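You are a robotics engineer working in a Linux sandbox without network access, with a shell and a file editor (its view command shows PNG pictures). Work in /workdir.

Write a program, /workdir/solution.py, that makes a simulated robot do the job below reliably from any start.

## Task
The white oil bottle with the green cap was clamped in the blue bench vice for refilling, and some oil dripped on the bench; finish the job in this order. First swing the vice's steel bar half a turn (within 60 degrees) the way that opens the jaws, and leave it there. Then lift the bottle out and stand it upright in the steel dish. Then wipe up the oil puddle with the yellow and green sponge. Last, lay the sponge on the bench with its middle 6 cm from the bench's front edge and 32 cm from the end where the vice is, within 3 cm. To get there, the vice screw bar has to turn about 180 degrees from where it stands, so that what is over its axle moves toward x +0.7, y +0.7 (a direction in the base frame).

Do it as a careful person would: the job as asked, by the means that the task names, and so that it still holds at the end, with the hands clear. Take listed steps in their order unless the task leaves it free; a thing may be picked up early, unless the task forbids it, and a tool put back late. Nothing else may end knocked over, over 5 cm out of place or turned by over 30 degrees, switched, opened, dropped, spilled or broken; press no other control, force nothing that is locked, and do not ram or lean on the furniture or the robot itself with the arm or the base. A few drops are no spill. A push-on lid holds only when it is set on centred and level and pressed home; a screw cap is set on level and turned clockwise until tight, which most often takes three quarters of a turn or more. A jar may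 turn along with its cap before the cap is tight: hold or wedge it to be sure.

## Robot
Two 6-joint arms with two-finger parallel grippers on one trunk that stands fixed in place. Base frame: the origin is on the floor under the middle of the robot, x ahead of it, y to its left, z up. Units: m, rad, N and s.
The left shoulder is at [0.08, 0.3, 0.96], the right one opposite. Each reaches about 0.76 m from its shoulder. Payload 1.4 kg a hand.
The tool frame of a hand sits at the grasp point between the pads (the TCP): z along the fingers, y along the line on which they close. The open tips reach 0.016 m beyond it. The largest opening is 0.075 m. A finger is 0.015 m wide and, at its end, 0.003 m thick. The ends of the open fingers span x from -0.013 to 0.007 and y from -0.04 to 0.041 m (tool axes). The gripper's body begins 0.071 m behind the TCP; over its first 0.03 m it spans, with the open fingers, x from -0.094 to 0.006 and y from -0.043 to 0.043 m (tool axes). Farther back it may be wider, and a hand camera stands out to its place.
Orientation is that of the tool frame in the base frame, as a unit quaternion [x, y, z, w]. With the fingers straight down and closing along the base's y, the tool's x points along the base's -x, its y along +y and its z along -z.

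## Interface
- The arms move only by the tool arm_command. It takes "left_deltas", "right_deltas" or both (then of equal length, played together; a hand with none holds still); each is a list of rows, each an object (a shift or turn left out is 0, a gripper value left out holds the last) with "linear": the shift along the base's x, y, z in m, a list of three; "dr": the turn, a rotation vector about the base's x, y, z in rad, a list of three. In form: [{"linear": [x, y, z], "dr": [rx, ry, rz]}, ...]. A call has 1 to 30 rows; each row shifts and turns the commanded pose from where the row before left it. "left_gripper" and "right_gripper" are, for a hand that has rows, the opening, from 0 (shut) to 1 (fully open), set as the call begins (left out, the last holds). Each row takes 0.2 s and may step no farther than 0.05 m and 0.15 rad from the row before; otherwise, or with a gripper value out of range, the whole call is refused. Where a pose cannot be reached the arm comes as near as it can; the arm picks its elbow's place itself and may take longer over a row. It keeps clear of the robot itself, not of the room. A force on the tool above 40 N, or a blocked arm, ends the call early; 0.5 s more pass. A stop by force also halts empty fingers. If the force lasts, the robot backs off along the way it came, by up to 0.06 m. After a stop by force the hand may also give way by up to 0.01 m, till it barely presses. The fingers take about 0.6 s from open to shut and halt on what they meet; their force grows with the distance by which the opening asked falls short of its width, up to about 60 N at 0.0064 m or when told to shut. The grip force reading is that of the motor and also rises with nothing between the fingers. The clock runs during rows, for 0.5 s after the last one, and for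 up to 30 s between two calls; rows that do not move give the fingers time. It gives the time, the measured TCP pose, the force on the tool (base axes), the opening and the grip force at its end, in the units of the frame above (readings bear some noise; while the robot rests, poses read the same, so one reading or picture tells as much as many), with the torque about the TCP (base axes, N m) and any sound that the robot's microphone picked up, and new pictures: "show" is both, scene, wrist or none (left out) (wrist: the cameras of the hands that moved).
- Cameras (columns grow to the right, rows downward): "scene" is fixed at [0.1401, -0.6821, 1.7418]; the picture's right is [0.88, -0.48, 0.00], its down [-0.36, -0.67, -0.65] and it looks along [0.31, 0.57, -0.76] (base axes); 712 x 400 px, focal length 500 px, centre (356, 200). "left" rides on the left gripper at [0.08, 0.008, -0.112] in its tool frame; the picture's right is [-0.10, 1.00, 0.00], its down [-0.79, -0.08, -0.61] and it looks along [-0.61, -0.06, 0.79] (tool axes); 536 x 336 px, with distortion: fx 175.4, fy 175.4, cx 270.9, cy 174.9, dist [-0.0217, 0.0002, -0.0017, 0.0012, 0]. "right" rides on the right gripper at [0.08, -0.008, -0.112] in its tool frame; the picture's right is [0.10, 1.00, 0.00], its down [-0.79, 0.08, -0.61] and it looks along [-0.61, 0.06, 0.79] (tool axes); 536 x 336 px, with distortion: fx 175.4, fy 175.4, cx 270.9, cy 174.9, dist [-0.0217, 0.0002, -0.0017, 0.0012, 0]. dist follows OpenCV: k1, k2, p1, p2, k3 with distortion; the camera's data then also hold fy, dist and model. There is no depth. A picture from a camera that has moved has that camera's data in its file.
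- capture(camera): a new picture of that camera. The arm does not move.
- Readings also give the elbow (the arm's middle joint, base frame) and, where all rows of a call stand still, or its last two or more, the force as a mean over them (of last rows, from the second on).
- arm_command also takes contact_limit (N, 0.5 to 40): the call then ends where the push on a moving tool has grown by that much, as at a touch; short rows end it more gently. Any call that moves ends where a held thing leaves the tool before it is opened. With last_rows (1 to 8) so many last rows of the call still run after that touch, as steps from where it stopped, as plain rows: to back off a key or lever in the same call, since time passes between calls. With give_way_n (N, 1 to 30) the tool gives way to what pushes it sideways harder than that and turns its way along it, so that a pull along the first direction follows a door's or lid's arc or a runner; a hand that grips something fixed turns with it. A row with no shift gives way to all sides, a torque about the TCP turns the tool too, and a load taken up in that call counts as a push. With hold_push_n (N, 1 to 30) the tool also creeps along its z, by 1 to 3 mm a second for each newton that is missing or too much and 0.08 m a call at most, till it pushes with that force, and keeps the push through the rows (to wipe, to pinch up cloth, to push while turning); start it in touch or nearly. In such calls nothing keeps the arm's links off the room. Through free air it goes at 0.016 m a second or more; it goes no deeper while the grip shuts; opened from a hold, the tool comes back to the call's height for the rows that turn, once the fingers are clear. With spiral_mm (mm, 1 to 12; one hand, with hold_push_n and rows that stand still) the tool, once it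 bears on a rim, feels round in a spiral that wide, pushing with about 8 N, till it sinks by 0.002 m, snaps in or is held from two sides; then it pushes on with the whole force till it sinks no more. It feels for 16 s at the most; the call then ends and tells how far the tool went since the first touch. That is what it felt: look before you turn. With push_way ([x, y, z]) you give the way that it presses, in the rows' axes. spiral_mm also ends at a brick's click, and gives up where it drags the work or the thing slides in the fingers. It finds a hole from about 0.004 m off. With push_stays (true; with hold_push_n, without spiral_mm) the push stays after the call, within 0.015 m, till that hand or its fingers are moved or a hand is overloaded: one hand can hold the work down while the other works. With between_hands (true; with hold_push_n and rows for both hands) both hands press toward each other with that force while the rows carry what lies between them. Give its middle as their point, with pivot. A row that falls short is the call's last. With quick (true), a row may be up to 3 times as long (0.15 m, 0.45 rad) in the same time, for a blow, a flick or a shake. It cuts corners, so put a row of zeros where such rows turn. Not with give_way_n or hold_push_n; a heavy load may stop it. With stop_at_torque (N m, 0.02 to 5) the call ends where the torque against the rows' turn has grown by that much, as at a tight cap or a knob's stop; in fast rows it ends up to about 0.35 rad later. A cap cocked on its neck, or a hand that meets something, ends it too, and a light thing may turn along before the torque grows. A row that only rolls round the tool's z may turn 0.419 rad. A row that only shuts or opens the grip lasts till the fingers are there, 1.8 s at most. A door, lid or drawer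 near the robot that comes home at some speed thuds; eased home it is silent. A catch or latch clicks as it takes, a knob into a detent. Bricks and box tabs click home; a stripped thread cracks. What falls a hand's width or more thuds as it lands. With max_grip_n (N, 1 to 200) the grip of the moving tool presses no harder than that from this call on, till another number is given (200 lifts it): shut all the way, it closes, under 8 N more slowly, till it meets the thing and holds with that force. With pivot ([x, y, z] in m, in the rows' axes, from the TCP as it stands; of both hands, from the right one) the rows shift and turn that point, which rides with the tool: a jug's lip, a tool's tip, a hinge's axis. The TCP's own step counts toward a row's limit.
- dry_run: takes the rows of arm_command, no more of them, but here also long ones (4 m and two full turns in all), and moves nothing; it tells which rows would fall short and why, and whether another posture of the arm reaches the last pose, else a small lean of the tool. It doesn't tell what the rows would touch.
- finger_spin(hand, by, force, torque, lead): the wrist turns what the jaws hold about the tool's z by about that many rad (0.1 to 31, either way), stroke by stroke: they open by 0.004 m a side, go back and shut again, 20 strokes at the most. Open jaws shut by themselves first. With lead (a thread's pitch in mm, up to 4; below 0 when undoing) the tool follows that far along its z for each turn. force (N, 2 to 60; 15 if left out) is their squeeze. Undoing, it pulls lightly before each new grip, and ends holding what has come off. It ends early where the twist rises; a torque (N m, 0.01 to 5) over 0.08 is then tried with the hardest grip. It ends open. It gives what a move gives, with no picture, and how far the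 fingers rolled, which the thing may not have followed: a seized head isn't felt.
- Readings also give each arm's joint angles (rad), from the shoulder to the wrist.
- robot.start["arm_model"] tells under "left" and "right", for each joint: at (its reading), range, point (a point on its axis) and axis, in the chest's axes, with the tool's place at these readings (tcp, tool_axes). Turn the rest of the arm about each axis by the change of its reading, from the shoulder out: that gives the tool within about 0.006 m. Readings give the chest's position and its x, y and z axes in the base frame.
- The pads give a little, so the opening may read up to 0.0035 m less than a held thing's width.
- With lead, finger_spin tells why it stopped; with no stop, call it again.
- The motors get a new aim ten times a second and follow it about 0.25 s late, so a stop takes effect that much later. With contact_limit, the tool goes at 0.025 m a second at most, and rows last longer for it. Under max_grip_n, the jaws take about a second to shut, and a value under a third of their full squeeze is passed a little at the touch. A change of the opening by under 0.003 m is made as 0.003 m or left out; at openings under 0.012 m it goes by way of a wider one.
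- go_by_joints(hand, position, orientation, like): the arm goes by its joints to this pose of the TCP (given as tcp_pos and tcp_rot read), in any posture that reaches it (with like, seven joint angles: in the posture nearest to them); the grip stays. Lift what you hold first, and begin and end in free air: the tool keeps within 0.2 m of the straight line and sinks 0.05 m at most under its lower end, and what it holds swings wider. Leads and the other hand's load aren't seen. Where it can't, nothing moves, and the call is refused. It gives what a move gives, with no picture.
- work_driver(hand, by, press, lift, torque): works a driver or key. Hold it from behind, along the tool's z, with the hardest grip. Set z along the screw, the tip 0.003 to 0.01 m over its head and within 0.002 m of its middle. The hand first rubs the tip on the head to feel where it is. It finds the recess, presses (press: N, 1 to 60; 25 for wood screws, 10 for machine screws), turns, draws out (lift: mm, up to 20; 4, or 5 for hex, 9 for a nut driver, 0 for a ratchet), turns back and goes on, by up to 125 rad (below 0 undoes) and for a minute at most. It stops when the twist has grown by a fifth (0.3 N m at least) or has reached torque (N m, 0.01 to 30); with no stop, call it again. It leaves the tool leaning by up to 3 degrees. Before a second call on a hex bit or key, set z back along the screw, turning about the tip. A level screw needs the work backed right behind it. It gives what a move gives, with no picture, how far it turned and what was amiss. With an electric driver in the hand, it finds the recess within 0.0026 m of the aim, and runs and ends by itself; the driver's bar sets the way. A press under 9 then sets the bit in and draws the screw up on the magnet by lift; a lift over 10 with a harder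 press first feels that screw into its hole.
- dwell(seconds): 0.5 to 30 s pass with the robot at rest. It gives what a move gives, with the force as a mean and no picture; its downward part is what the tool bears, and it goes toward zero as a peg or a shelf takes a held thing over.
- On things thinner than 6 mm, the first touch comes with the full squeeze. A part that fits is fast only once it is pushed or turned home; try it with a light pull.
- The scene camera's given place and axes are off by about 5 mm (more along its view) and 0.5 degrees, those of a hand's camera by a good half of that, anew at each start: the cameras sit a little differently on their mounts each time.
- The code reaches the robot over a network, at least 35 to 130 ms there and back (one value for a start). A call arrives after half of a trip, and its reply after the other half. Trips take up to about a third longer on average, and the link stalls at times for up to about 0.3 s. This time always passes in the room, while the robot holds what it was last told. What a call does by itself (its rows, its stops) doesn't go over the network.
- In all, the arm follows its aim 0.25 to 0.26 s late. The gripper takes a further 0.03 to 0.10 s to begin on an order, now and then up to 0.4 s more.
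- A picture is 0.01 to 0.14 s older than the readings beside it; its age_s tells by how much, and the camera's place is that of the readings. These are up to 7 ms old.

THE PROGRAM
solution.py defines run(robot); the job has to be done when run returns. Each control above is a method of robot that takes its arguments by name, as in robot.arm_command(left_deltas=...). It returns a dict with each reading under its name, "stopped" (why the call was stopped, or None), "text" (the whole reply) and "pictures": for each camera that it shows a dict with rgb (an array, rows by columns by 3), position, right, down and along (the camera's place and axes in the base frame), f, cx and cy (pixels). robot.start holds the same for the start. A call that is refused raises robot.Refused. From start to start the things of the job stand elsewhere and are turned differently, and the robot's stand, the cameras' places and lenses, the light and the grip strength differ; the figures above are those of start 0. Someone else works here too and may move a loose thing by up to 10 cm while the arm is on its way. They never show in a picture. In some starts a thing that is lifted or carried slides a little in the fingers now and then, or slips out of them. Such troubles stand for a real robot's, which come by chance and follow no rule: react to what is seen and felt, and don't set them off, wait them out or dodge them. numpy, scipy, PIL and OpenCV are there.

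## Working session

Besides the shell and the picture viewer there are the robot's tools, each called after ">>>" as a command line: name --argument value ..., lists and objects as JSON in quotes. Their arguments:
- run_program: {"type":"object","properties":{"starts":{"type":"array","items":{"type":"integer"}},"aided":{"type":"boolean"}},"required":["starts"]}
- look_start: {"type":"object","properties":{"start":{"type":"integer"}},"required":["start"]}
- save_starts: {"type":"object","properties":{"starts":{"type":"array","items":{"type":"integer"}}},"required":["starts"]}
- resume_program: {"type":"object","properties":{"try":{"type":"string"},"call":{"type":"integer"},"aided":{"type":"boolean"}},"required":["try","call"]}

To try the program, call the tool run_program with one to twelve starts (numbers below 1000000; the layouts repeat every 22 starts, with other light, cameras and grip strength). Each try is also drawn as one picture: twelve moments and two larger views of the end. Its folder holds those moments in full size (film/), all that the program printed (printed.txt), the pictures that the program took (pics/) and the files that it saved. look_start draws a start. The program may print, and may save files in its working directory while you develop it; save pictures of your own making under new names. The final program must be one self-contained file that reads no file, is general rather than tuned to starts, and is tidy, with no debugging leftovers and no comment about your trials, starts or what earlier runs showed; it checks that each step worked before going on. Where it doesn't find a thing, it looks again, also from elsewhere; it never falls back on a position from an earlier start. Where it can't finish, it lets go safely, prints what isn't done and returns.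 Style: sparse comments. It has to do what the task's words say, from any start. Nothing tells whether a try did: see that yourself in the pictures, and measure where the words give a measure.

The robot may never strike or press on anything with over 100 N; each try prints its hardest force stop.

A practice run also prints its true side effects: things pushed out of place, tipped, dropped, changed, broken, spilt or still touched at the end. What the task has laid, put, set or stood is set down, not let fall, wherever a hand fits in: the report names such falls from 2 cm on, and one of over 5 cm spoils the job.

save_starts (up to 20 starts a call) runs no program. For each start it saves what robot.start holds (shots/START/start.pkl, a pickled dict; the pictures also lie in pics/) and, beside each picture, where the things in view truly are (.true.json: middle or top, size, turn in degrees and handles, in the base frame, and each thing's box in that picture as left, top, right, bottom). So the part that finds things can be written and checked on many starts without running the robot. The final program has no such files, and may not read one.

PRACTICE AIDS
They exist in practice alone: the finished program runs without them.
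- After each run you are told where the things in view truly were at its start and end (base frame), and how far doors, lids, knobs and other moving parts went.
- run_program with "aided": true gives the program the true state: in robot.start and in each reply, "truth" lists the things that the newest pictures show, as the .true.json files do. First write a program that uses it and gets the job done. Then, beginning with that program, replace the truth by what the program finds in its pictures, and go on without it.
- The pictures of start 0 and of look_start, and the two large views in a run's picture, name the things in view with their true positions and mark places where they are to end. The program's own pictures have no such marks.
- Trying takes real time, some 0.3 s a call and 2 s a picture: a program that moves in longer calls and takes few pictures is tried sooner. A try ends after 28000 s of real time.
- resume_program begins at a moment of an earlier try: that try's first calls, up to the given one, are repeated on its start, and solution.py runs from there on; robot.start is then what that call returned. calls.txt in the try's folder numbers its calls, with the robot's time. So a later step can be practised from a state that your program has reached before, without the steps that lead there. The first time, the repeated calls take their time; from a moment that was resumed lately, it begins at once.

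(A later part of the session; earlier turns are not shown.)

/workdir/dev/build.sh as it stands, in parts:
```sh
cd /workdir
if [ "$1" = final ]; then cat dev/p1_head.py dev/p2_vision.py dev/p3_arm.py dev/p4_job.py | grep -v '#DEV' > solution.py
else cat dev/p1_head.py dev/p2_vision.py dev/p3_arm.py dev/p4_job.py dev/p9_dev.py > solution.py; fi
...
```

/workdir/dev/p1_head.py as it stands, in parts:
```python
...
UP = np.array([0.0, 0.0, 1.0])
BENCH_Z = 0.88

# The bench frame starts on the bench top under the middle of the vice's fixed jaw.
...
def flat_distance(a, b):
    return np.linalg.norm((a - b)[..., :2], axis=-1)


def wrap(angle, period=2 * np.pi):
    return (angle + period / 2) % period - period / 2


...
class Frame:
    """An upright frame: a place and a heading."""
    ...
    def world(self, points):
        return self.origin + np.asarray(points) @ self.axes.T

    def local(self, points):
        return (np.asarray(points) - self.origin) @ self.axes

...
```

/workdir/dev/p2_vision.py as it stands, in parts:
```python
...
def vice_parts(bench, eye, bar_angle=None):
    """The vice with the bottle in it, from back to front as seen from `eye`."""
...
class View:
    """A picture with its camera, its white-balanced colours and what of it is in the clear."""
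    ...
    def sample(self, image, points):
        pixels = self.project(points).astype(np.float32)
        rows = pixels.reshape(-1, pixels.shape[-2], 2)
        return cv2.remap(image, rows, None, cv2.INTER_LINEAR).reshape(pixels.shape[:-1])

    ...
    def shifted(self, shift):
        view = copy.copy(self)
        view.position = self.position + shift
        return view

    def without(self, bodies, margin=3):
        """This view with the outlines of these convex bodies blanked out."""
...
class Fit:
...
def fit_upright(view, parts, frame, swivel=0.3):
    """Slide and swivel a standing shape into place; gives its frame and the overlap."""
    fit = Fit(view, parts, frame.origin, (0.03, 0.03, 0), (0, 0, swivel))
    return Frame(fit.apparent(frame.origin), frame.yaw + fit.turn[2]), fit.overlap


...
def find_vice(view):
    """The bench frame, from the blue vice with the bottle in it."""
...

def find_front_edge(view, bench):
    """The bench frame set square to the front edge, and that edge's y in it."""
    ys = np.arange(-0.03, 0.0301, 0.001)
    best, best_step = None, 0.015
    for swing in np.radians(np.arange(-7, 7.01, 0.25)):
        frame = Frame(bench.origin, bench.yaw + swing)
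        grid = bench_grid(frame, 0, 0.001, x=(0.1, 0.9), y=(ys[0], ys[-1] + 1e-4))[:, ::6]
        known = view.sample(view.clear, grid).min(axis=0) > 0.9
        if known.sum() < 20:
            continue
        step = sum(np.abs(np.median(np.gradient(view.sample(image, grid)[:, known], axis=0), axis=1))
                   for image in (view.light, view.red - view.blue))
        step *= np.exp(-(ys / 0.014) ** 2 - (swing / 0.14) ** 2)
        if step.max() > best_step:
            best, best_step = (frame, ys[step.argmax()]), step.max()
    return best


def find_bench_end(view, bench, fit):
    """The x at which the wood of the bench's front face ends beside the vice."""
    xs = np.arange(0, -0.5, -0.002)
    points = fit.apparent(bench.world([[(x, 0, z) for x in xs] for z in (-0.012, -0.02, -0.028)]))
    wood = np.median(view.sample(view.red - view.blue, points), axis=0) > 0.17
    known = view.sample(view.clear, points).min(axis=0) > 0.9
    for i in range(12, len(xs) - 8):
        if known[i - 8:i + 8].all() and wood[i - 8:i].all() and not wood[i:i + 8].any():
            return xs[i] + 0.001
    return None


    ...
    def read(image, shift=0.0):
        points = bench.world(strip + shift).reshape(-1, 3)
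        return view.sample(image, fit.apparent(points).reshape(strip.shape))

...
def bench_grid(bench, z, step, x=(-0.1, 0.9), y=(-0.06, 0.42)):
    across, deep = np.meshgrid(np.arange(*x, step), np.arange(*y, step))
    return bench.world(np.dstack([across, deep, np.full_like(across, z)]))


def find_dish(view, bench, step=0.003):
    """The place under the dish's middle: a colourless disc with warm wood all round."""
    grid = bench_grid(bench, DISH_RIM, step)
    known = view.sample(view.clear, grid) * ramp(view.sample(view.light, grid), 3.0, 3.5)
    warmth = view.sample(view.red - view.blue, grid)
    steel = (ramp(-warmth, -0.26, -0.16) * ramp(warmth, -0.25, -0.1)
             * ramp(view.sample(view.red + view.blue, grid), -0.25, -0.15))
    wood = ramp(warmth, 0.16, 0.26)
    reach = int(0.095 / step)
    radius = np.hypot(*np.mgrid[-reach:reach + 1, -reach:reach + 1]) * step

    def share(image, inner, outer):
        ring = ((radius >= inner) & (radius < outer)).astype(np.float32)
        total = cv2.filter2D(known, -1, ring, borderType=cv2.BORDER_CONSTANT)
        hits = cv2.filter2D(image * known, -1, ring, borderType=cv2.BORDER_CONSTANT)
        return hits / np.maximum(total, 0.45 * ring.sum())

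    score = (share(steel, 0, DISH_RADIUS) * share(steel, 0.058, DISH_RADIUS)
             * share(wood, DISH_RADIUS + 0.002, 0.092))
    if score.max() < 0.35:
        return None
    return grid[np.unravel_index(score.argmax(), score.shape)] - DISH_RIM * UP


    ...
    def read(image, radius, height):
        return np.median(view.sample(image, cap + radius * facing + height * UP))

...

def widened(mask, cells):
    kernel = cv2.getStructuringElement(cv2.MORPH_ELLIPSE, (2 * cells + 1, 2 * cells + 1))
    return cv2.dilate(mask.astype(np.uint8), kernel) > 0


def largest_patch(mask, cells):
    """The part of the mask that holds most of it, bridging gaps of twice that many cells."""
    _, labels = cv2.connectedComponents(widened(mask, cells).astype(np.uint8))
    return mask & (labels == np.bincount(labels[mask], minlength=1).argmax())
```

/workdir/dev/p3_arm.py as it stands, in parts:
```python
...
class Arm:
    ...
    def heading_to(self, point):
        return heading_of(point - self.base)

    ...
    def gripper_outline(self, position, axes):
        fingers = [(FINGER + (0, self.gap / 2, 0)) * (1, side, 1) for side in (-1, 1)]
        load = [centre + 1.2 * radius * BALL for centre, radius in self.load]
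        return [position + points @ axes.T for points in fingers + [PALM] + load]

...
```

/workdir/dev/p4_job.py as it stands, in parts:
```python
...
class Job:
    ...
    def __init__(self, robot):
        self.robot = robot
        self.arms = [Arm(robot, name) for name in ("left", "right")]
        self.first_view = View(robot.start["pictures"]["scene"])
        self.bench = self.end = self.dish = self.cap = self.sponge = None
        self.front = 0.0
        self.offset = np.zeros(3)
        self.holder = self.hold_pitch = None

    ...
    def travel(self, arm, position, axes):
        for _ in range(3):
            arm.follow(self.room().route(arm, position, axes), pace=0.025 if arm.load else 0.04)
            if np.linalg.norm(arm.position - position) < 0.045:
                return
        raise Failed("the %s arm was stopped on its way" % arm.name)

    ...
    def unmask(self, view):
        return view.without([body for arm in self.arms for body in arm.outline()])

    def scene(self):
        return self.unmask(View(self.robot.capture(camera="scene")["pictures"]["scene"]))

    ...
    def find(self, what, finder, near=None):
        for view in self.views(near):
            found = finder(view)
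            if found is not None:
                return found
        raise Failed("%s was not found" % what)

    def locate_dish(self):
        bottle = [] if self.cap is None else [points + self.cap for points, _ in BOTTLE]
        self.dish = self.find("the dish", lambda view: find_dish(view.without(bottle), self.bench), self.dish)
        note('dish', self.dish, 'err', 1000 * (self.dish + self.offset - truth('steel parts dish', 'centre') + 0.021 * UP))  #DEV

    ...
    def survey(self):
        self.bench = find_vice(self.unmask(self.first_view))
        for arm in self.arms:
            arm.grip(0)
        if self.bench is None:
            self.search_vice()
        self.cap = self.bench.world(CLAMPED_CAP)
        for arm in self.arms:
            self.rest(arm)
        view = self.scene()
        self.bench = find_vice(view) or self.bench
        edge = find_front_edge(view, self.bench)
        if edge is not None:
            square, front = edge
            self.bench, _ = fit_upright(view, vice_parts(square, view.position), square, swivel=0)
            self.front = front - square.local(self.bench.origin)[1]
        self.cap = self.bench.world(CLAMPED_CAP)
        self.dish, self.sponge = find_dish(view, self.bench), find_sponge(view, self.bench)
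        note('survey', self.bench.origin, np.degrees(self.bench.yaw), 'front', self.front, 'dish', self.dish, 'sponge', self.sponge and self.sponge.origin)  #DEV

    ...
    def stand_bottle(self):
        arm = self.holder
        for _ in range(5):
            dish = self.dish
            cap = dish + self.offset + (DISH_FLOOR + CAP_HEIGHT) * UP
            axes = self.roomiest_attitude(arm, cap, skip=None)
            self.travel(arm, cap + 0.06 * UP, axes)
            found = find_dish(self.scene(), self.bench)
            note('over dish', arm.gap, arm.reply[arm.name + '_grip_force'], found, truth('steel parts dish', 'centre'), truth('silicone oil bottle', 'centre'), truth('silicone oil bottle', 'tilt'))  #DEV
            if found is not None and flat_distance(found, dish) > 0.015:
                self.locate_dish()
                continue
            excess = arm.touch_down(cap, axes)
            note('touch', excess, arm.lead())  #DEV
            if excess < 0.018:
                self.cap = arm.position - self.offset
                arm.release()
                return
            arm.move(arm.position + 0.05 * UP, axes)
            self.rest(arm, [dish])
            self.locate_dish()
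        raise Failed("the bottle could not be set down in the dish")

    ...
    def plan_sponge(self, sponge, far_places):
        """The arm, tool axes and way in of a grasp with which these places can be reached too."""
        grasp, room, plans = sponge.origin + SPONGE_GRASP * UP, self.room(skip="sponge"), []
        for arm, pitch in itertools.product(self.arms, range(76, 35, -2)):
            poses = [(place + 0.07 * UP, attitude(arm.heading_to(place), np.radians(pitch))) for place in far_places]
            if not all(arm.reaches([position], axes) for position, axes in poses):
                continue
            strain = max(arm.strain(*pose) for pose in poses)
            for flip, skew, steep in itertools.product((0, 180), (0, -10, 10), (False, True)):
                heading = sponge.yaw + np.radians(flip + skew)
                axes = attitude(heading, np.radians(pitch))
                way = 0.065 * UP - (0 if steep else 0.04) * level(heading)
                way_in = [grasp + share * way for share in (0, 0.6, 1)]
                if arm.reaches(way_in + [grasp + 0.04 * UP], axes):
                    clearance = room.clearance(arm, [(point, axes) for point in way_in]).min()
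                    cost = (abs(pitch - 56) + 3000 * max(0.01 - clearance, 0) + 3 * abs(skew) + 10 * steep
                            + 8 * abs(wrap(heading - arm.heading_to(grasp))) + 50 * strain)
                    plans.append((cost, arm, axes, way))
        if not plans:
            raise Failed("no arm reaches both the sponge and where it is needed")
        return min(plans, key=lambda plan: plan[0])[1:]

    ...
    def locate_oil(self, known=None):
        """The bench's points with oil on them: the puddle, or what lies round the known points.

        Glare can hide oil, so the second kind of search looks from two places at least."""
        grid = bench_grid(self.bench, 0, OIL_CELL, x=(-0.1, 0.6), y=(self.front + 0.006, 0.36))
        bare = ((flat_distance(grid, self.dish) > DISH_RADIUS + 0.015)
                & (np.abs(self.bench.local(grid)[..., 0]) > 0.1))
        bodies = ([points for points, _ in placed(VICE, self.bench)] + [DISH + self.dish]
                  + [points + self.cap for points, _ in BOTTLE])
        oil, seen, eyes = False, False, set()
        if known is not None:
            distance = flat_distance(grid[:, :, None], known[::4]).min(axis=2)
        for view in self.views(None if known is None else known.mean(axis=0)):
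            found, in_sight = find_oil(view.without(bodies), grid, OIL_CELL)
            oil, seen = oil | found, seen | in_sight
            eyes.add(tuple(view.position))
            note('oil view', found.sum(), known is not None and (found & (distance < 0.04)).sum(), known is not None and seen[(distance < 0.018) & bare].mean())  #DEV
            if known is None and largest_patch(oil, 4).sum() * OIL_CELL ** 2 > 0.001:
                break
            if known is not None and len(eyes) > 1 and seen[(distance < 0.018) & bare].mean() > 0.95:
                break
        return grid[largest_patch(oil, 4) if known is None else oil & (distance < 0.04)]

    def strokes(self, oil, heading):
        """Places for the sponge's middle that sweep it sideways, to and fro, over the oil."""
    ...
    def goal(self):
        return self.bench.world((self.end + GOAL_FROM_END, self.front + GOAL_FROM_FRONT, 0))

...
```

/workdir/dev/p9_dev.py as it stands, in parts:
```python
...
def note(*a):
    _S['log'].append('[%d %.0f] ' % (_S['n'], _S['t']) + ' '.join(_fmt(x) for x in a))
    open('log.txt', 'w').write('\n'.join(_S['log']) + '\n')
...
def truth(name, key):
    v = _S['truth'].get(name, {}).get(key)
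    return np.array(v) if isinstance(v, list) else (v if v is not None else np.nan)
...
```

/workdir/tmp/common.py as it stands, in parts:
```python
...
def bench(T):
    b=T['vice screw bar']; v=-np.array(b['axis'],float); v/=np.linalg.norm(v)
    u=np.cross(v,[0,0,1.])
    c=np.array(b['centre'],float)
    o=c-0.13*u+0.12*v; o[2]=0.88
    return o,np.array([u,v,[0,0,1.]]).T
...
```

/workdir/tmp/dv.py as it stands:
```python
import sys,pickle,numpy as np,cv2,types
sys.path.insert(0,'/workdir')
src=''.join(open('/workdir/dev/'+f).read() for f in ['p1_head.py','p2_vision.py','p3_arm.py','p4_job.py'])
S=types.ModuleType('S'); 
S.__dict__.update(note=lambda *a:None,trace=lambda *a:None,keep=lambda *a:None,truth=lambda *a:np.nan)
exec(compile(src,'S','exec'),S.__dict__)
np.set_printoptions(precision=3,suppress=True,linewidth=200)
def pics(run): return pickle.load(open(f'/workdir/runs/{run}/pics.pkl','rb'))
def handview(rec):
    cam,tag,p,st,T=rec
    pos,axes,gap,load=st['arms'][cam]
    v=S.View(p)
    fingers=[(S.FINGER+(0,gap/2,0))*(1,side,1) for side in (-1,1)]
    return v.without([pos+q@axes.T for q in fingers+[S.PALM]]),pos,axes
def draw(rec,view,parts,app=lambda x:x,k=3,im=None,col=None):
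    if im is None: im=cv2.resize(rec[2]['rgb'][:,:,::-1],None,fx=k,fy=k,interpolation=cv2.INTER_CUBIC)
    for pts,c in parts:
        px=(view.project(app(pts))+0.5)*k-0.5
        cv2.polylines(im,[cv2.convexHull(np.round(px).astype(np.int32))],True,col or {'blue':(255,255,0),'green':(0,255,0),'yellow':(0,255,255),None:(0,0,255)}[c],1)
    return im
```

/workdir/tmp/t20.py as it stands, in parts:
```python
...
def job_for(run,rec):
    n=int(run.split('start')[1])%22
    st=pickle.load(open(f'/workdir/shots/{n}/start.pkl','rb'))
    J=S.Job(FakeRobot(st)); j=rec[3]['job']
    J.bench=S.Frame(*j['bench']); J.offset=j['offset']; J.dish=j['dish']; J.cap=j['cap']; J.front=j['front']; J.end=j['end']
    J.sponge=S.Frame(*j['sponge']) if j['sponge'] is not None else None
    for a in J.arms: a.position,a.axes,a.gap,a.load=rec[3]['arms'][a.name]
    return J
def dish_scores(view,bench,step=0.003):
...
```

```bash
cd /workdir/tmp; cat > t21.py <<'EOF'
from t20 import *
for run in ['023_start2','023_start11','023_start19','022_start44','022_start45','022_start47','022_start43']:
    P=pics(run)
    rec=[r for r in P if r[3]['job']['sponge'] is not None and r[3]['job']['end'] is not None and r[3]['job']['cap'] is not None and S.flat_distance(r[3]['job']['cap'],r[3]['job']['dish'])<0.04][0]
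    J=job_for(run,rec); J.holder=J.arms[0 if run.endswith('19') else 1]
    pud=J.bench.world([(x,y,0) for x,y in ((0.137,0.07),(0.233,0.07),(0.185,0.028),(0.185,0.107),(0.15,0.04),(0.22,0.095),(0.15,0.095),(0.22,0.04))])
    far=[p+J.offset for p in J.strokes(pud,J.holder.heading_to(pud.mean(0)))+[J.goal()]]
    print(run,'sponge',J.bench.local(J.sponge.origin),np.degrees(S.wrap(J.sponge.yaw-J.bench.yaw,np.pi)).round(), 'dish',J.bench.local(J.dish))
    base=J.bench.local(J.sponge.origin)
    for dx,dy in ((0,0),(0.05,0),(0.1,0),(-0.1,0),(0.07,0.07)):
        row=''
        for yaw in range(-90,90,10):
            sp=S.Frame(J.bench.world(base+(dx,dy,0))+J.offset,J.sponge.yaw+np.radians(yaw))
            try: a,ax,w=J.plan_sponge(sp,far); row+=' %s%2d'%(a.name[0],round(np.degrees(-np.arcsin(ax[2,2]))))
            except S.Failed: row+=' ---'
        print('  %5.2f %5.2f'%(dx,dy),row)
EOF
python3 t21.py
```

```text
023_start2 sponge [0.436 0.066 0.   ] -9.0 dish [0.296 0.189 0.   ]
   0.00  0.00  r50 r50 r50 r50 r50 r50 r50 r50 r50 r50 --- --- r50 r50 r50 r50 r50 r50
   0.05  0.00  r50 r50 r50 r50 r50 r50 r50 r50 r46 r46 --- r50 r50 r50 r50 r50 r50 r50
   0.10  0.00  r50 r50 r50 r50 r50 r50 r50 r50 r50 --- r42 r42 r50 r50 r50 r50 r50 r50
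  -0.10  0.00  r50 r50 r50 r50 r50 r50 r50 r50 r50 r50 r50 --- --- r50 r50 r50 r50 r50
   0.07  0.07  r50 r50 r50 r50 r50 r50 r44 r44 --- --- --- --- r40 r40 r48 r50 r50 r50
023_start11 sponge [0.384 0.045 0.   ] 3.0 dish [0.29  0.171 0.   ]
   0.00  0.00  r38 r38 r38 r38 r38 r38 r38 r38 r38 r38 r38 r38 r38 --- r38 r38 r38 r38
   0.05  0.00  r38 r38 r38 r38 r38 r38 r38 r38 r38 r38 r38 r38 r38 r38 r38 r38 r38 r38
   0.10  0.00  r38 r38 r38 r38 r38 r38 r38 r38 r38 r38 r38 r38 r38 r40 r38 r38 r38 r38
  -0.10  0.00  r38 r38 r38 r38 r38 r38 r38 r38 r38 r38 r38 r40 r40 --- --- --- r38 r38
   0.07  0.07  r38 r38 r38 r38 r38 r38 r38 r38 r38 r38 r38 r38 --- r38 r38 r38 r38 r38
023_start19 sponge [ 0.321  0.031 -0.   ] 21.0 dish [0.299 0.177 0.   ]
   0.00  0.00  l56 l56 l56 l56 l56 l56 l56 l56 l56 l56 l56 l56 l56 l56 l56 l56 l56 l56
   0.05  0.00  l56 l56 l56 l56 l56 l56 l56 l56 l56 l56 l56 l56 l56 l56 l56 l56 l56 l56
   0.10  0.00  l56 l56 l56 l56 l56 l56 l56 l56 l56 l56 l56 l56 l56 l56 l56 l56 l56 l56
  -0.10  0.00  l56 l56 l56 l56 l56 l56 l60 l60 l76 l60 l56 l62 l56 l56 l56 l56 l56 l56
   0.07  0.07  l56 l56 l56 l46 l46 --- l46 l46 l62 l56 l56 l56 l56 l56 l56 l46 l54 l56
022_start44 sponge [0.44  0.099 0.   ] -79.0 dish [0.296 0.171 0.   ]
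   0.00  0.00  r52 r52 r52 r54 r52 r52 r52 r52 r52 r52 r52 r52 r52 r52 r52 r52 r52 r52
   0.05  0.00  r52 r52 r52 r52 r52 r52 r52 r52 r52 r52 r52 r52 r52 r52 r52 r52 r52 r52
   0.10  0.00  r52 r52 r52 r52 r52 r52 r52 r52 r52 r52 r52 r52 r52 r52 r52 r52 r52 r52
  -0.10  0.00  r52 r52 r52 --- r52 r52 r52 r52 r52 r52 r52 r52 r52 r52 r52 r52 r52 r52
   0.07  0.07  r52 r52 r52 r52 r52 r52 r52 r52 r52 r52 r52 r52 r52 r52 r52 r52 r52 r52
022_start45 sponge [0.397 0.027 0.   ] -8.0 dish [0.29  0.171 0.   ]
   0.00  0.00  r48 r48 r48 r48 r48 r48 r48 r48 r48 r48 r48 r48 r48 r48 r48 r48 r48 r48
   0.05  0.00  r48 r48 r48 r48 r48 r48 r48 r48 r48 r48 r48 r48 r48 r48 r48 r48 r48 r48
   0.10  0.00  r48 r48 r48 r48 r48 r48 r48 r48 r48 r48 r48 r48 r48 r52 r48 r48 r48 r48
  -0.10  0.00  r48 r48 r48 r48 r48 r48 r48 r48 r48 r48 r48 r48 r48 r48 r48 r48 r48 r48
   0.07  0.07  r48 r48 r48 r48 r48 r48 r48 r48 r48 r48 r48 r48 r48 r52 r48 r48 r48 r48
022_start47 sponge [0.329 0.026 0.   ] 1.0 dish [0.302 0.186 0.   ]
   0.00  0.00  r56 r56 r56 r56 r56 r56 r56 r56 r56 r56 r56 r56 r56 r58 r56 r56 r56 r56
   0.05  0.00  r56 r56 r56 r56 r56 r56 r56 r56 r56 r56 r56 r56 r56 r56 r56 r56 r56 r56
   0.10  0.00  r56 r56 r56 r56 r56 r56 r56 r56 r56 r56 r56 r56 r56 r56 r56 r56 r56 r56
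  -0.10  0.00  r56 r56 r56 r56 r56 r56 r56 r56 r56 r56 r56 r56 r56 r56 r56 r56 r56 r56
   0.07  0.07  r56 r56 r56 r56 r56 r56 r56 r56 r56 r56 r56 r56 r58 r56 r56 r56 r56 r56
022_start43 sponge [0.434 0.102 0.   ] -33.0 dish [0.281 0.18  0.   ]
   0.00  0.00  r48 r48 r48 r48 r48 r48 r48 r48 r48 r48 r48 r48 r48 r48 r48 r48 r48 r50
   0.05  0.00  r48 r48 r48 r48 r48 r48 r48 r48 r48 r48 r48 r48 r48 r48 r48 r48 r48 r48
   0.10  0.00  r48 r48 r48 r48 r48 r48 r48 r48 r48 r48 r48 r48 r48 r48 r48 r48 r48 r48
  -0.10  0.00  r44 r44 r48 r48 r48 r48 r48 r48 r48 r48 r48 r48 r48 r48 r48 r42 r42 ---
   0.07  0.07  r48 r48 r48 r48 r48 r48 r48 r48 r48 r48 r48 r48 r48 r48 r48 r48 r48 r48
```

```bash
cd /workdir/tmp; cat > t22.py <<'EOF'
from t20 import *
out=[]
for d in sorted(glob.glob('/workdir/runs/02[023]*')):
    run=os.path.basename(d); P=pics(run)
    real=P[-1][3]['job']['dish']
    for i,rec in enumerate(P):
        if rec[0]=='scene' or not rec[1].startswith('views'): continue
        J=job_for(run,rec); arm=[a for a in J.arms if a.name==rec[0]][0]
        v=S.View(rec[2]).without(arm.gripper_outline(arm.position,arm.axes)).shifted(-J.offset)
        v=v.without([p+J.cap for p,_ in S.BOTTLE])
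        g,a,b,c=dish_scores(v,J.bench); sc=a*b*c
        near=S.flat_distance(g,real)<0.08
        k=np.unravel_index((sc*near).argmax(),sc.shape); f=np.unravel_index((sc*~near).argmax(),sc.shape)
        out.append((sc[k],a[k],b[k],c[k],1000*S.flat_distance(g[k],real),sc[f],*J.bench.local(g[f])[:2]))
o=np.array(out); print(np.percentile(o,[0,10,25,50,75,90,100],axis=0))
EOF
python3 t22.py
cd /workdir; python3 - <<'EOF'
import re
p='dev/p4_job.py'; s=open(p).read()
s=s.replace("itertools.product((0, 180), (0, -10, 10), (False, True))","itertools.product((0, 180), (0, -10, 10, -20, 20), (False, True))")
open(p,'w').write(s)
EOF
cd tmp; sed -i "s/for run in \[.*\]:/for run in ['023_start2','023_start11']:/" t21.py; python3 t21.py
```

```text
[[ 0.234  0.33   0.556  0.585  0.     0.182 -0.1   -0.042]
 [ 0.515  0.685  0.769  0.758  6.708  0.286 -0.076  0.216]
 [ 0.633  0.902  0.851  0.917  9.     0.313 -0.04   0.234]
 [ 0.796  0.957  0.912  0.961 12.     0.369  0.113  0.279]
 [ 0.877  0.993  0.988  0.983 16.155  0.405  0.254  0.378]
 [ 0.928  0.999  0.998  0.998 25.807  0.469  0.416  0.411]
 [ 0.972  1.     1.     1.    36.125  0.574  0.644  0.417]]
023_start2 sponge [0.436 0.066 0.   ] -9.0 dish [0.296 0.189 0.   ]
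   0.00  0.00  r50 r50 r50 r50 r50 r50 r50 r50 r50 r50 r50 r50 r50 r50 r50 r50 r50 r50
   0.05  0.00  r50 r50 r50 r50 r50 r50 r50 r50 r46 r46 r50 r50 r50 r50 r50 r50 r50 r50
   0.10  0.00  r50 r50 r50 r50 r50 r50 r50 r50 r50 r50 r42 r42 r50 r50 r50 r50 r50 r50
  -0.10  0.00  r50 r50 r50 r50 r50 r50 r50 r50 r50 r50 r50 r50 r50 r50 r50 r50 r50 r50
   0.07  0.07  r50 r50 r50 r50 r50 r50 r44 r44 r44 --- --- r40 r40 r40 r48 r50 r50 r50
023_start11 sponge [0.384 0.045 0.   ] 3.0 dish [0.29  0.171 0.   ]
   0.00  0.00  r38 r38 r38 r38 r38 r38 r38 r38 r38 r38 r38 r38 r38 r38 r38 r38 r38 r38
   0.05  0.00  r38 r38 r38 r38 r38 r38 r38 r38 r38 r38 r38 r38 r38 r38 r38 r38 r38 r38
   0.10  0.00  r38 r38 r38 r38 r38 r38 r38 r38 r38 r38 r38 r38 r38 r40 r38 r38 r38 r38
  -0.10  0.00  r38 r38 r38 r38 r38 r38 r38 r38 r38 r38 r38 r40 r40 r40 --- r38 r38 r38
   0.07  0.07  r38 r38 r38 r38 r38 r38 r38 r38 r38 r38 r38 r38 r38 r38 r38 r38 r38 r38
```

```bash
cd /workdir; cat > tmp/margins.py <<'EOF'
import glob,re,sys,numpy as np
S={}
for f in sorted(sum([glob.glob('/workdir/runs/%s*/log.txt'%p) for p in sys.argv[1:]],[])):
    run=f.split('/')[-2]
    for l in open(f):
        def add(k,v): S.setdefault(k,[]).append((v,run))
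        if m:=re.search(r'vice fit .*\] ([\d.]+) ([\d.]+) score ([-\d.]+)',l): add('vice overlap',float(m[1])); add('bar score',float(m[3]))
        if m:=re.search(r'bar angle .* end (\S+)',l): add('end',float(m[1]) if m[1]!='None' else 9)
        if m:=re.search(r'survey .* front (\S+)',l): add('front',float(m[1]))
        if m:=re.search(r'cap fit .*\] ([\d.]+) ([\d.]+) err',l): add('cap overlap',float(m[1]))
        if m:=re.search(r'find_bottle .* ([\d.]+)$',l): add('bottle overlap',float(m[1]))
        if m:=re.search(r'sponge fit .*\] ([\d.]+) ([\d.]+) mount',l): add('sponge overlap',float(m[1]))
        if m:=re.search(r'route .* clear (\S+)',l): add('clear',float(m[1]))
        if m:=re.search(r'\] touch ([-\d.]+) ',l): add('bottle touch',float(m[1]))
        if m:=re.search(r'\] oil (\d+) ',l): add('oil',float(m[1]))
for k,v in S.items():
    v.sort(); print(k,len(v),'low',v[:4],'med',v[len(v)//2][0],'high',v[-3:])
EOF
python3 tmp/margins.py 016 018 020 021 022 023
cd tmp; cat > t23.py <<'EOF'
from t20 import *
for d in sorted(glob.glob('/workdir/runs/02[0123]*')+glob.glob('/workdir/runs/01[68]*')):
    run=os.path.basename(d); P=pics(run)
    rec=[r for r in P if r[1].startswith('survey')][0]
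    J=job_for(run,rec); v=J.unmask(S.View(rec[2]))
    b=S.find_vice(v); e=S.find_front_edge(v,b or J.bench)
    if b is None or e is None or len([r for r in P if r[1].startswith('search')]): print(run,b is None,e is None,len([r for r in P if r[1].startswith('search')]))
EOF
python3 t23.py
```

```text
clear 855 low [(-0.009, '020_start46'), (-0.004, '023_start19'), (-0.003, '016_start68'), (-0.003, '018_start68')] med 0.041 high [(0.244, '018_start4'), (0.245, '022_start42'), (0.255, '016_start62')]
front 41 low [(-0.014, '021_start1'), (-0.012, '022_start42'), (-0.011, '022_start70'), (-0.01, '022_start47')] med -0.003 high [(-0.001, '022_start44'), (-0.0, '021_start3'), (-0.0, '023_start3')]
vice overlap 123 low [(0.871, '018_start4'), (0.876, '016_start60'), (0.886, '016_start52'), (0.889, '018_start64')] med 0.923 high [(0.943, '021_start5'), (0.943, '022_start43'), (0.944, '023_start19')]
bar score 123 low [(0.83, '018_start64'), (0.835, '016_start60'), (0.846, '020_start41'), (0.849, '022_start42')] med 0.933 high [(0.986, '016_start63'), (0.989, '018_start63'), (0.989, '022_start40')]
end 123 low [(-0.127, '016_start62'), (-0.127, '016_start62'), (-0.127, '016_start62'), (-0.127, '016_start68')] med -0.125 high [(-0.125, '023_start0'), (-0.125, '023_start0'), (-0.125, '023_start0')]
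bottle overlap 82 low [(0.611, '016_start52'), (0.668, '016_start52'), (0.673, '023_start8'), (0.681, '016_start60')] med 0.802 high [(0.878, '018_start49'), (0.882, '016_start61'), (0.885, '022_start67')]
cap overlap 83 low [(0.793, '016_start52'), (0.817, '023_start8'), (0.824, '022_start70'), (0.826, '018_start4')] med 0.88 high [(0.908, '021_start5'), (0.911, '022_start55'), (0.914, '016_start58')]
bottle touch 41 low [(-0.014, '018_start65'), (-0.01, '022_start45'), (-0.01, '022_start67'), (-0.008, '018_start4')] med -0.003 high [(0.002, '016_start63'), (0.003, '020_start41'), (0.004, '023_start19')]
oil 41 low [(343.0, '016_start68'), (464.0, '016_start60'), (503.0, '016_start58'), (506.0, '016_start63')] med 1040.0 high [(1189.0, '022_start44'), (1189.0, '023_start2'), (1277.0, '021_start5')]
sponge overlap 120 low [(0.856, '023_start3'), (0.877, '023_start11'), (0.877, '023_start11'), (0.88, '023_start19')] med 0.906 high [(0.926, '022_start47'), (0.928, '016_start57'), (0.929, '016_start57')]
```

```bash
cd /workdir/tmp; cat > t24.py <<'EOF'
from t20 import *
ims=[]
for run in ['022_start42','021_start1','022_start47','022_start44']:
    P=pics(run)
    rec=[r for r in P if r[1].startswith('survey')][0]
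    J=job_for(run,rec); v=J.unmask(S.View(rec[2]))
    b=S.find_vice(v); sq,fr=S.find_front_edge(v,b)
    b2,_=S.fit_upright(v,S.vice_parts(sq,v.position),sq,swivel=0)
    print(run,np.degrees(b.yaw),np.degrees(sq.yaw),fr,sq.local(b2.origin))
    g=S.bench_grid(sq,0,0.001,x=(-0.15,0.9),y=(-0.08,0.08))
    im=np.dstack([v.sample(rec[2]['rgb'][...,c].astype(np.float32),g)*(0.6+0.4*v.sample(v.clear,g)) for c in (2,1,0)]).astype(np.uint8)
    y=int(round((fr+0.08)*1000)); im[y,::6]=(0,0,255); im[80,::12]=(0,255,0)
    ims.append(im)
cv2.imwrite('v.png',np.vstack(ims))
EOF
python3 t24.py
```

```text
022_start42 -134.8298869795615 -134.8298869795615 -0.011999999999999983 [-0. -0.  0.]
021_start1 -135.52091510470345 -135.77091510470345 -0.013999999999999985 [-0. -0.  0.]
022_start47 -135.23596470679905 -135.48596470679905 -0.009999999999999981 [-0. -0.  0.]
022_start44 -135.0123682398221 -134.5123682398221 -0.0009999999999999731 [0. 0. 0.]
```

View /workdir/tmp/v.png

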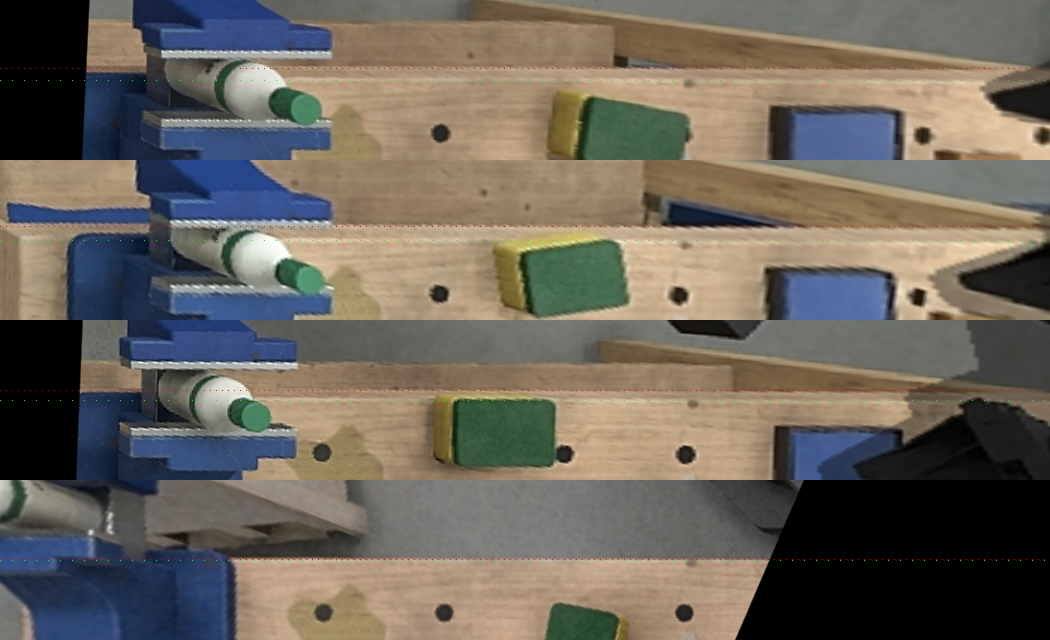

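```bash
cd /workdir/tmp; cat > t25.py <<'EOF'
from t20 import *
import pickle
data=[]
for d in sorted(glob.glob('/workdir/runs/02[0123]*')+glob.glob('/workdir/runs/01[68]*')):
    run=os.path.basename(d); P=pics(run)
    rec=[r for r in P if r[1].startswith('survey')][0]
    J=job_for(run,rec); v=J.unmask(S.View(rec[2]))
    b=S.find_vice(v); sq,fr=S.find_front_edge(v,b)
    c=b.local(v.position)
    data.append((c[1],run,c,fr,np.degrees(sq.yaw)))
for _,run,c,fr,yaw in sorted(data,key=lambda t:t[0]): print(run,c.round(2),round(fr,4),'T',round((fr+0.002)*c[2]/(c[1]-fr),3) if c[1]<0 else '',round(yaw,1))
EOF
python3 t25.py
```

```text
023_start19 [-0.11 -0.88  1.14] -0.005 T 0.004 -90.9
021_start7 [ 0.05 -0.69  0.83] -0.003 T 0.001 -136.3
016_start52 [-0.02 -0.65  0.86] -0.004 T 0.003 -134.9
022_start55 [-0.42 -0.46  0.66] -0.006 T 0.006 -135.7
016_start58 [-0.5  -0.41  0.67] -0.005 T 0.005 -135.0
016_start57 [-0.2  -0.4   0.92] -0.005 T 0.007 -134.5
021_start1 [-0.72 -0.32  1.  ] -0.014 T 0.039 -135.8
016_start61 [-0.29 -0.3   0.89] -0.005 T 0.009 -134.8
018_start49 [-0.43 -0.28  0.77] -0.003 T 0.003 -135.2
022_start42 [-0.49 -0.2   0.76] -0.012 T 0.041 -134.8
022_start70 [-0.49 -0.18  0.75] -0.011 T 0.039 -135.7
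022_start47 [-0.39 -0.17  0.89] -0.01 T 0.046 -135.5
022_start59 [-0.32 -0.15  0.87] -0.009 T 0.044 -135.6
021_start5 [-0.35 -0.14  0.87] -0.009 T 0.045 -134.5
018_start65 [ 0.97 -0.08  0.76] -0.007 T 0.051 -135.1
016_start62 [ 0.92 -0.05  0.88] -0.006 T 0.076 -135.7
023_start11 [-0.28 -0.02  0.92] -0.001 T -0.054 -135.3
022_start43 [-0.31 -0.    0.87] -0.002 T 0.0 -135.0
022_start69 [0.85 0.01 0.79] -0.003 T  -134.9
022_start67 [1.03 0.01 0.67] -0.003 T  -134.9
022_start40 [0.88 0.02 0.91] -0.003 T  -134.6
020_start41 [0.93 0.03 0.96] -0.003 T  -90.2
022_start45 [-0.55  0.04  0.66] -0.002 T  -134.8
021_start0 [0.85 0.1  0.86] -0.002 T  -135.1
018_start64 [0.78 0.1  0.96] -0.003 T  -135.1
023_start0 [0.85 0.1  0.86] -0.002 T  -135.1
023_start2 [0.88 0.13 0.7 ] -0.002 T  -89.9
021_start2 [0.88 0.13 0.7 ] -0.002 T  -89.9
018_start4 [-0.25  0.18  0.93] -0.002 T  -134.8
022_start44 [0.85 0.2  0.85] -0.001 T  -134.5
020_start46 [0.66 0.2  0.89] -0.001 T  -90.0
021_start3 [-0.36  0.21  0.84] 0.0 T  -134.9
023_start3 [-0.36  0.21  0.84] 0.0 T  -134.9
020_start68 [-0.27  0.23  0.89] -0.002 T  -89.8
016_start68 [-0.27  0.23  0.89] -0.001 T  -90.0
018_start68 [-0.27  0.23  0.89] -0.002 T  -89.9
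022_start66 [0.85 0.24 0.81] -0.002 T  -134.7
023_start8 [-0.58  0.26  1.06] -0.002 T  -134.8
016_start60 [0.71 0.33 0.89] -0.001 T  -135.5
018_start63 [0.91 0.38 0.84] -0.001 T  -89.9
016_start63 [0.91 0.38 0.84] -0.001 T  -89.9
```

```bash
cd /workdir; cp -r dev dev_bak_022; python3 - <<'EOF'
p='dev/p1_head.py'; s=open(p).read()
s=s.replace("BENCH_Z = 0.88\n","BENCH_Z, BENCH_THICKNESS = 0.88, 0.045\n")
open(p,'w').write(s)

p='dev/p2_vision.py'; s=open(p).read()
a=s.index('def find_front_edge'); b=s.index('def find_bench_end')
s=s[:a]+'''def find_bench(view):
    """The bench frame set square to the front edge, and that edge's y in it."""
    vice = find_vice(view)
    if vice is None:
        return None
    ys = np.arange(-0.03, 0.0301, 0.001)
    rims = (0, -BENCH_THICKNESS) if vice.local(view.position)[1] < 0 else (0,)

    def steps(frame, z):
        grid = bench_grid(frame, z, 0.001, x=(0.1, 0.9), y=(ys[0], ys[-1] + 1e-4))[:, ::6]
        known = view.sample(view.clear, grid).min(axis=0) > 0.9
        if known.sum() < 20:
            return 0
        return sum(np.abs(np.median(np.gradient(view.sample(image, grid)[:, known], axis=0), axis=1))
                   for image in (view.light, view.red - view.blue))

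    swings = np.radians(np.arange(-7, 7.01, 0.25))
    frames = [Frame(vice.origin, vice.yaw + swing) for swing in swings]
    score = np.array([sum(steps(frame, z) for z in rims) * np.exp(-(ys / 0.014) ** 2 - (swing / 0.14) ** 2)
                      for frame, swing in zip(frames, swings)])
    if score.max() < 0.015:
        return None
    which, where = np.unravel_index(score.argmax(), score.shape)
    square = frames[which]
    bench, _ = fit_upright(view, vice_parts(square, view.position), square, swivel=0)
    return bench, ys[where] - square.local(bench.origin)[1]


'''+s[b:]
s=s.replace("if score.max() < 0.35:\n        return None\n    return grid[","if score.max() < 0.68:\n        return None\n    return grid[")
a=s.index('def widened')
s=s[:a]+'''def largest_patch(mask, cells=4):
    """The part of the mask that holds most of it, bridging gaps of twice that many cells."""
    kernel = cv2.getStructuringElement(cv2.MORPH_ELLIPSE, (2 * cells + 1, 2 * cells + 1))
    _, labels = cv2.connectedComponents(cv2.dilate(mask.astype(np.uint8), kernel))
    return mask & (labels == np.bincount(labels[mask], minlength=1).argmax())
'''
open(p,'w').write(s)

p='dev/p4_job.py'; s=open(p).read()
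s=s.replace("largest_patch(oil, 4)","largest_patch(oil)")
s=s.replace('''        self.bench = self.end = self.dish = self.cap = self.sponge = None
        self.front = 0.0
''','''        self.bench = self.front = self.end = self.dish = self.cap = self.sponge = None
''')
s=s.replace('''        self.bench = find_vice(view) or self.bench
        edge = find_front_edge(view, self.bench)
        if edge is not None:
            square, front = edge
            self.bench, _ = fit_upright(view, vice_parts(square, view.position), square, swivel=0)
            self.front = front - square.local(self.bench.origin)[1]
''','''        self.bench, self.front = find_bench(view) or self.find("the bench's front edge", find_bench)
''')
s=s.replace('''            found = find_dish(self.scene(), self.bench)
            note('over dish', arm.gap, arm.reply[arm.name + '_grip_force'], found, truth(''','''            self.locate_dish()
            note('over dish', arm.gap, arm.reply[arm.name + '_grip_force'], self.dish, truth(''')
s=s.replace('''            if found is not None and flat_distance(found, dish) > 0.015:
                self.locate_dish()
                continue
''','''            if flat_distance(self.dish, dish) > 0.015:
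                continue
            if flat_distance(arm.position, cap) > 0.05:
                self.travel(arm, cap + 0.06 * UP, axes)
''')
open(p,'w').write(s)
EOF
cd tmp; cat > t25.py <<'EOF'
from t20 import *
data=[]
for d in sorted(glob.glob('/workdir/runs/02[0123]*')+glob.glob('/workdir/runs/01[68]*')):
    run=os.path.basename(d); P=pics(run)
    rec=[r for r in P if r[1].startswith('survey')][0]
    J=job_for(run,rec); v=J.unmask(S.View(rec[2]))
    b,fr=S.find_bench(v)
    data.append((round(b.local(v.position)[1],2),round(1000*fr,1),round(np.degrees(b.yaw),1)))
print([tuple(map(float,x)) for x in sorted(data)])
EOF
python3 t25.py
```

```text
[(-0.88, -3.9, -90.9), (-0.69, -2.0, -136.3), (-0.65, -2.9, -134.9), (-0.46, -5.6, -135.7), (-0.42, -4.8, -135.0), (-0.4, -5.1, -134.5), (-0.32, -2.9, -135.5), (-0.3, -2.9, -135.0), (-0.28, -3.0, -135.2), (-0.2, -3.9, -134.6), (-0.19, -2.9, -135.4), (-0.17, -4.1, -135.2), (-0.15, -4.0, -135.4), (-0.14, -2.0, -134.5), (-0.08, -3.1, -135.1), (-0.05, -2.4, -135.9), (-0.02, -3.3, -135.1), (0.0, -3.7, -134.9), (-0.0, -3.4, -135.0), (0.01, -3.7, -134.9), (0.01, -3.3, -134.6), (0.03, -3.0, -90.2), (0.04, -1.8, -134.8), (0.1, -3.1, -135.1), (0.1, -2.0, -135.1), (0.1, -2.0, -135.1), (0.13, -2.0, -89.9), (0.13, -2.0, -89.9), (0.18, -2.1, -134.8), (0.19, -1.0, -134.5), (0.2, -1.1, -90.0), (0.21, -0.1, -134.9), (0.21, -0.1, -134.9), (0.23, -2.2, -89.8), (0.23, -2.1, -89.9), (0.23, -1.9, -134.7), (0.23, -1.0, -90.0), (0.26, -2.0, -134.8), (0.32, -0.9, -135.5), (0.37, -0.9, -89.9), (0.37, -0.9, -89.9)]
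```

>>> save_starts --starts '[1000,1001,1002,1003,1004,1005,1006,1007,1008,1009,1010,1011,1012,1013,1014,1015,1016,1017,1018,1019]'

```text
shots/1000: start.pkl, pics/000_scene.true.json, pics/000_right.true.json, pics/000_left.true.json
shots/1001: start.pkl, pics/000_scene.true.json, pics/000_right.true.json, pics/000_left.true.json
shots/1002: start.pkl, pics/000_scene.true.json, pics/000_right.true.json, pics/000_left.true.json
shots/1003: start.pkl, pics/000_scene.true.json, pics/000_right.true.json, pics/000_left.true.json
shots/1004: start.pkl, pics/000_scene.true.json, pics/000_right.true.json, pics/000_left.true.json
shots/1005: start.pkl, pics/000_scene.true.json, pics/000_right.true.json, pics/000_left.true.json
shots/1006: start.pkl, pics/000_scene.true.json, pics/000_right.true.json, pics/000_left.true.json
shots/1007: start.pkl, pics/000_scene.true.json, pics/000_right.true.json, pics/000_left.true.json
shots/1008: start.pkl, pics/000_scene.true.json, pics/000_right.true.json, pics/000_left.true.json
shots/1009: start.pkl, pics/000_scene.true.json, pics/000_right.true.json, pics/000_left.true.json
shots/1010: start.pkl, pics/000_scene.true.json, pics/000_right.true.json, pics/000_left.true.json
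shots/1011: start.pkl, pics/000_scene.true.json, pics/000_right.true.json, pics/000_left.true.json
shots/1012: start.pkl, pics/000_scene.true.json, pics/000_right.true.json, pics/000_left.true.json
shots/1013: start.pkl, pics/000_scene.true.json, pics/000_right.true.json, pics/000_left.true.json
shots/1014: start.pkl, pics/000_scene.true.json, pics/000_right.true.json, pics/000_left.true.json
shots/1015: start.pkl, pics/000_scene.true.json, pics/000_right.true.json, pics/000_left.true.json
shots/1016: start.pkl, pics/000_scene.true.json, pics/000_right.true.json, pics/000_left.true.json
shots/1017: start.pkl, pics/000_scene.true.json, pics/000_right.true.json, pics/000_left.true.json
shots/1018: start.pkl, pics/000_scene.true.json, pics/000_right.true.json, pics/000_left.true.json
shots/1019: start.pkl, pics/000_scene.true.json, pics/000_right.true.json, pics/000_left.true.json
```

>>> save_starts --starts '[1020,1021,1022,1023,1024,1025,1026,1027,1028,1029,1030,1031,1032,1033,1034,1035,1036,1037,1038,1039]'

```text
shots/1020: start.pkl, pics/000_scene.true.json, pics/000_right.true.json, pics/000_left.true.json
shots/1021: start.pkl, pics/000_scene.true.json, pics/000_right.true.json, pics/000_left.true.json
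shots/1022: start.pkl, pics/000_scene.true.json, pics/000_right.true.json, pics/000_left.true.json
shots/1023: start.pkl, pics/000_scene.true.json, pics/000_right.true.json, pics/000_left.true.json
shots/1024: start.pkl, pics/000_scene.true.json, pics/000_right.true.json, pics/000_left.true.json
shots/1025: start.pkl, pics/000_scene.true.json, pics/000_right.true.json, pics/000_left.true.json
shots/1026: start.pkl, pics/000_scene.true.json, pics/000_right.true.json, pics/000_left.true.json
shots/1027: start.pkl, pics/000_scene.true.json, pics/000_right.true.json, pics/000_left.true.json
shots/1028: start.pkl, pics/000_scene.true.json, pics/000_right.true.json, pics/000_left.true.json
shots/1029: start.pkl, pics/000_scene.true.json, pics/000_right.true.json, pics/000_left.true.json
shots/1030: start.pkl, pics/000_scene.true.json, pics/000_right.true.json, pics/000_left.true.json
shots/1031: start.pkl, pics/000_scene.true.json, pics/000_right.true.json, pics/000_left.true.json
shots/1032: start.pkl, pics/000_scene.true.json, pics/000_right.true.json, pics/000_left.true.json
shots/1033: start.pkl, pics/000_scene.true.json, pics/000_right.true.json, pics/000_left.true.json
shots/1034: start.pkl, pics/000_scene.true.json, pics/000_right.true.json, pics/000_left.true.json
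shots/1035: start.pkl, pics/000_scene.true.json, pics/000_right.true.json, pics/000_left.true.json
shots/1036: start.pkl, pics/000_scene.true.json, pics/000_right.true.json, pics/000_left.true.json
shots/1037: start.pkl, pics/000_scene.true.json, pics/000_right.true.json, pics/000_left.true.json
shots/1038: start.pkl, pics/000_scene.true.json, pics/000_right.true.json, pics/000_left.true.json
shots/1039: start.pkl, pics/000_scene.true.json, pics/000_right.true.json, pics/000_left.true.json
```

>>> save_starts --starts '[1040,1041,1042,1043,1044,1045,1046,1047,1048,1049,1050,1051,1052,1053,1054,1055,1056,1057,1058,1059]'

```text
shots/1040: start.pkl, pics/000_scene.true.json, pics/000_right.true.json, pics/000_left.true.json
shots/1041: start.pkl, pics/000_scene.true.json, pics/000_right.true.json, pics/000_left.true.json
shots/1042: start.pkl, pics/000_scene.true.json, pics/000_right.true.json, pics/000_left.true.json
shots/1043: start.pkl, pics/000_scene.true.json, pics/000_right.true.json, pics/000_left.true.json
shots/1044: start.pkl, pics/000_scene.true.json, pics/000_right.true.json, pics/000_left.true.json
shots/1045: start.pkl, pics/000_scene.true.json, pics/000_right.true.json, pics/000_left.true.json
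shots/1046: start.pkl, pics/000_scene.true.json, pics/000_right.true.json, pics/000_left.true.json
shots/1047: start.pkl, pics/000_scene.true.json, pics/000_right.true.json, pics/000_left.true.json
shots/1048: start.pkl, pics/000_scene.true.json, pics/000_right.true.json, pics/000_left.true.json
shots/1049: start.pkl, pics/000_scene.true.json, pics/000_right.true.json, pics/000_left.true.json
shots/1050: start.pkl, pics/000_scene.true.json, pics/000_right.true.json, pics/000_left.true.json
shots/1051: start.pkl, pics/000_scene.true.json, pics/000_right.true.json, pics/000_left.true.json
shots/1052: start.pkl, pics/000_scene.true.json, pics/000_right.true.json, pics/000_left.true.json
shots/1053: start.pkl, pics/000_scene.true.json, pics/000_right.true.json, pics/000_left.true.json
shots/1054: start.pkl, pics/000_scene.true.json, pics/000_right.true.json, pics/000_left.true.json
shots/1055: start.pkl, pics/000_scene.true.json, pics/000_right.true.json, pics/000_left.true.json
shots/1056: start.pkl, pics/000_scene.true.json, pics/000_right.true.json, pics/000_left.true.json
shots/1057: start.pkl, pics/000_scene.true.json, pics/000_right.true.json, pics/000_left.true.json
shots/1058: start.pkl, pics/000_scene.true.json, pics/000_right.true.json, pics/000_left.true.json
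shots/1059: start.pkl, pics/000_scene.true.json, pics/000_right.true.json, pics/000_left.true.json
```

>>> save_starts --starts '[1060,1061,1062,1063,1064,1065,1066,1067,1068,1069,1070,1071,1072,1073,1074,1075,1076,1077,1078,1079]'

```text
shots/1060: start.pkl, pics/000_scene.true.json, pics/000_right.true.json, pics/000_left.true.json
shots/1061: start.pkl, pics/000_scene.true.json, pics/000_right.true.json, pics/000_left.true.json
shots/1062: start.pkl, pics/000_scene.true.json, pics/000_right.true.json, pics/000_left.true.json
shots/1063: start.pkl, pics/000_scene.true.json, pics/000_right.true.json, pics/000_left.true.json
shots/1064: start.pkl, pics/000_scene.true.json, pics/000_right.true.json, pics/000_left.true.json
shots/1065: start.pkl, pics/000_scene.true.json, pics/000_right.true.json, pics/000_left.true.json
shots/1066: start.pkl, pics/000_scene.true.json, pics/000_right.true.json, pics/000_left.true.json
shots/1067: start.pkl, pics/000_scene.true.json, pics/000_right.true.json, pics/000_left.true.json
shots/1068: start.pkl, pics/000_scene.true.json, pics/000_right.true.json, pics/000_left.true.json
shots/1069: start.pkl, pics/000_scene.true.json, pics/000_right.true.json, pics/000_left.true.json
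shots/1070: start.pkl, pics/000_scene.true.json, pics/000_right.true.json, pics/000_left.true.json
shots/1071: start.pkl, pics/000_scene.true.json, pics/000_right.true.json, pics/000_left.true.json
shots/1072: start.pkl, pics/000_scene.true.json, pics/000_right.true.json, pics/000_left.true.json
shots/1073: start.pkl, pics/000_scene.true.json, pics/000_right.true.json, pics/000_left.true.json
shots/1074: start.pkl, pics/000_scene.true.json, pics/000_right.true.json, pics/000_left.true.json
shots/1075: start.pkl, pics/000_scene.true.json, pics/000_right.true.json, pics/000_left.true.json
shots/1076: start.pkl, pics/000_scene.true.json, pics/000_right.true.json, pics/000_left.true.json
shots/1077: start.pkl, pics/000_scene.true.json, pics/000_right.true.json, pics/000_left.true.json
shots/1078: start.pkl, pics/000_scene.true.json, pics/000_right.true.json, pics/000_left.true.json
shots/1079: start.pkl, pics/000_scene.true.json, pics/000_right.true.json, pics/000_left.true.json
```

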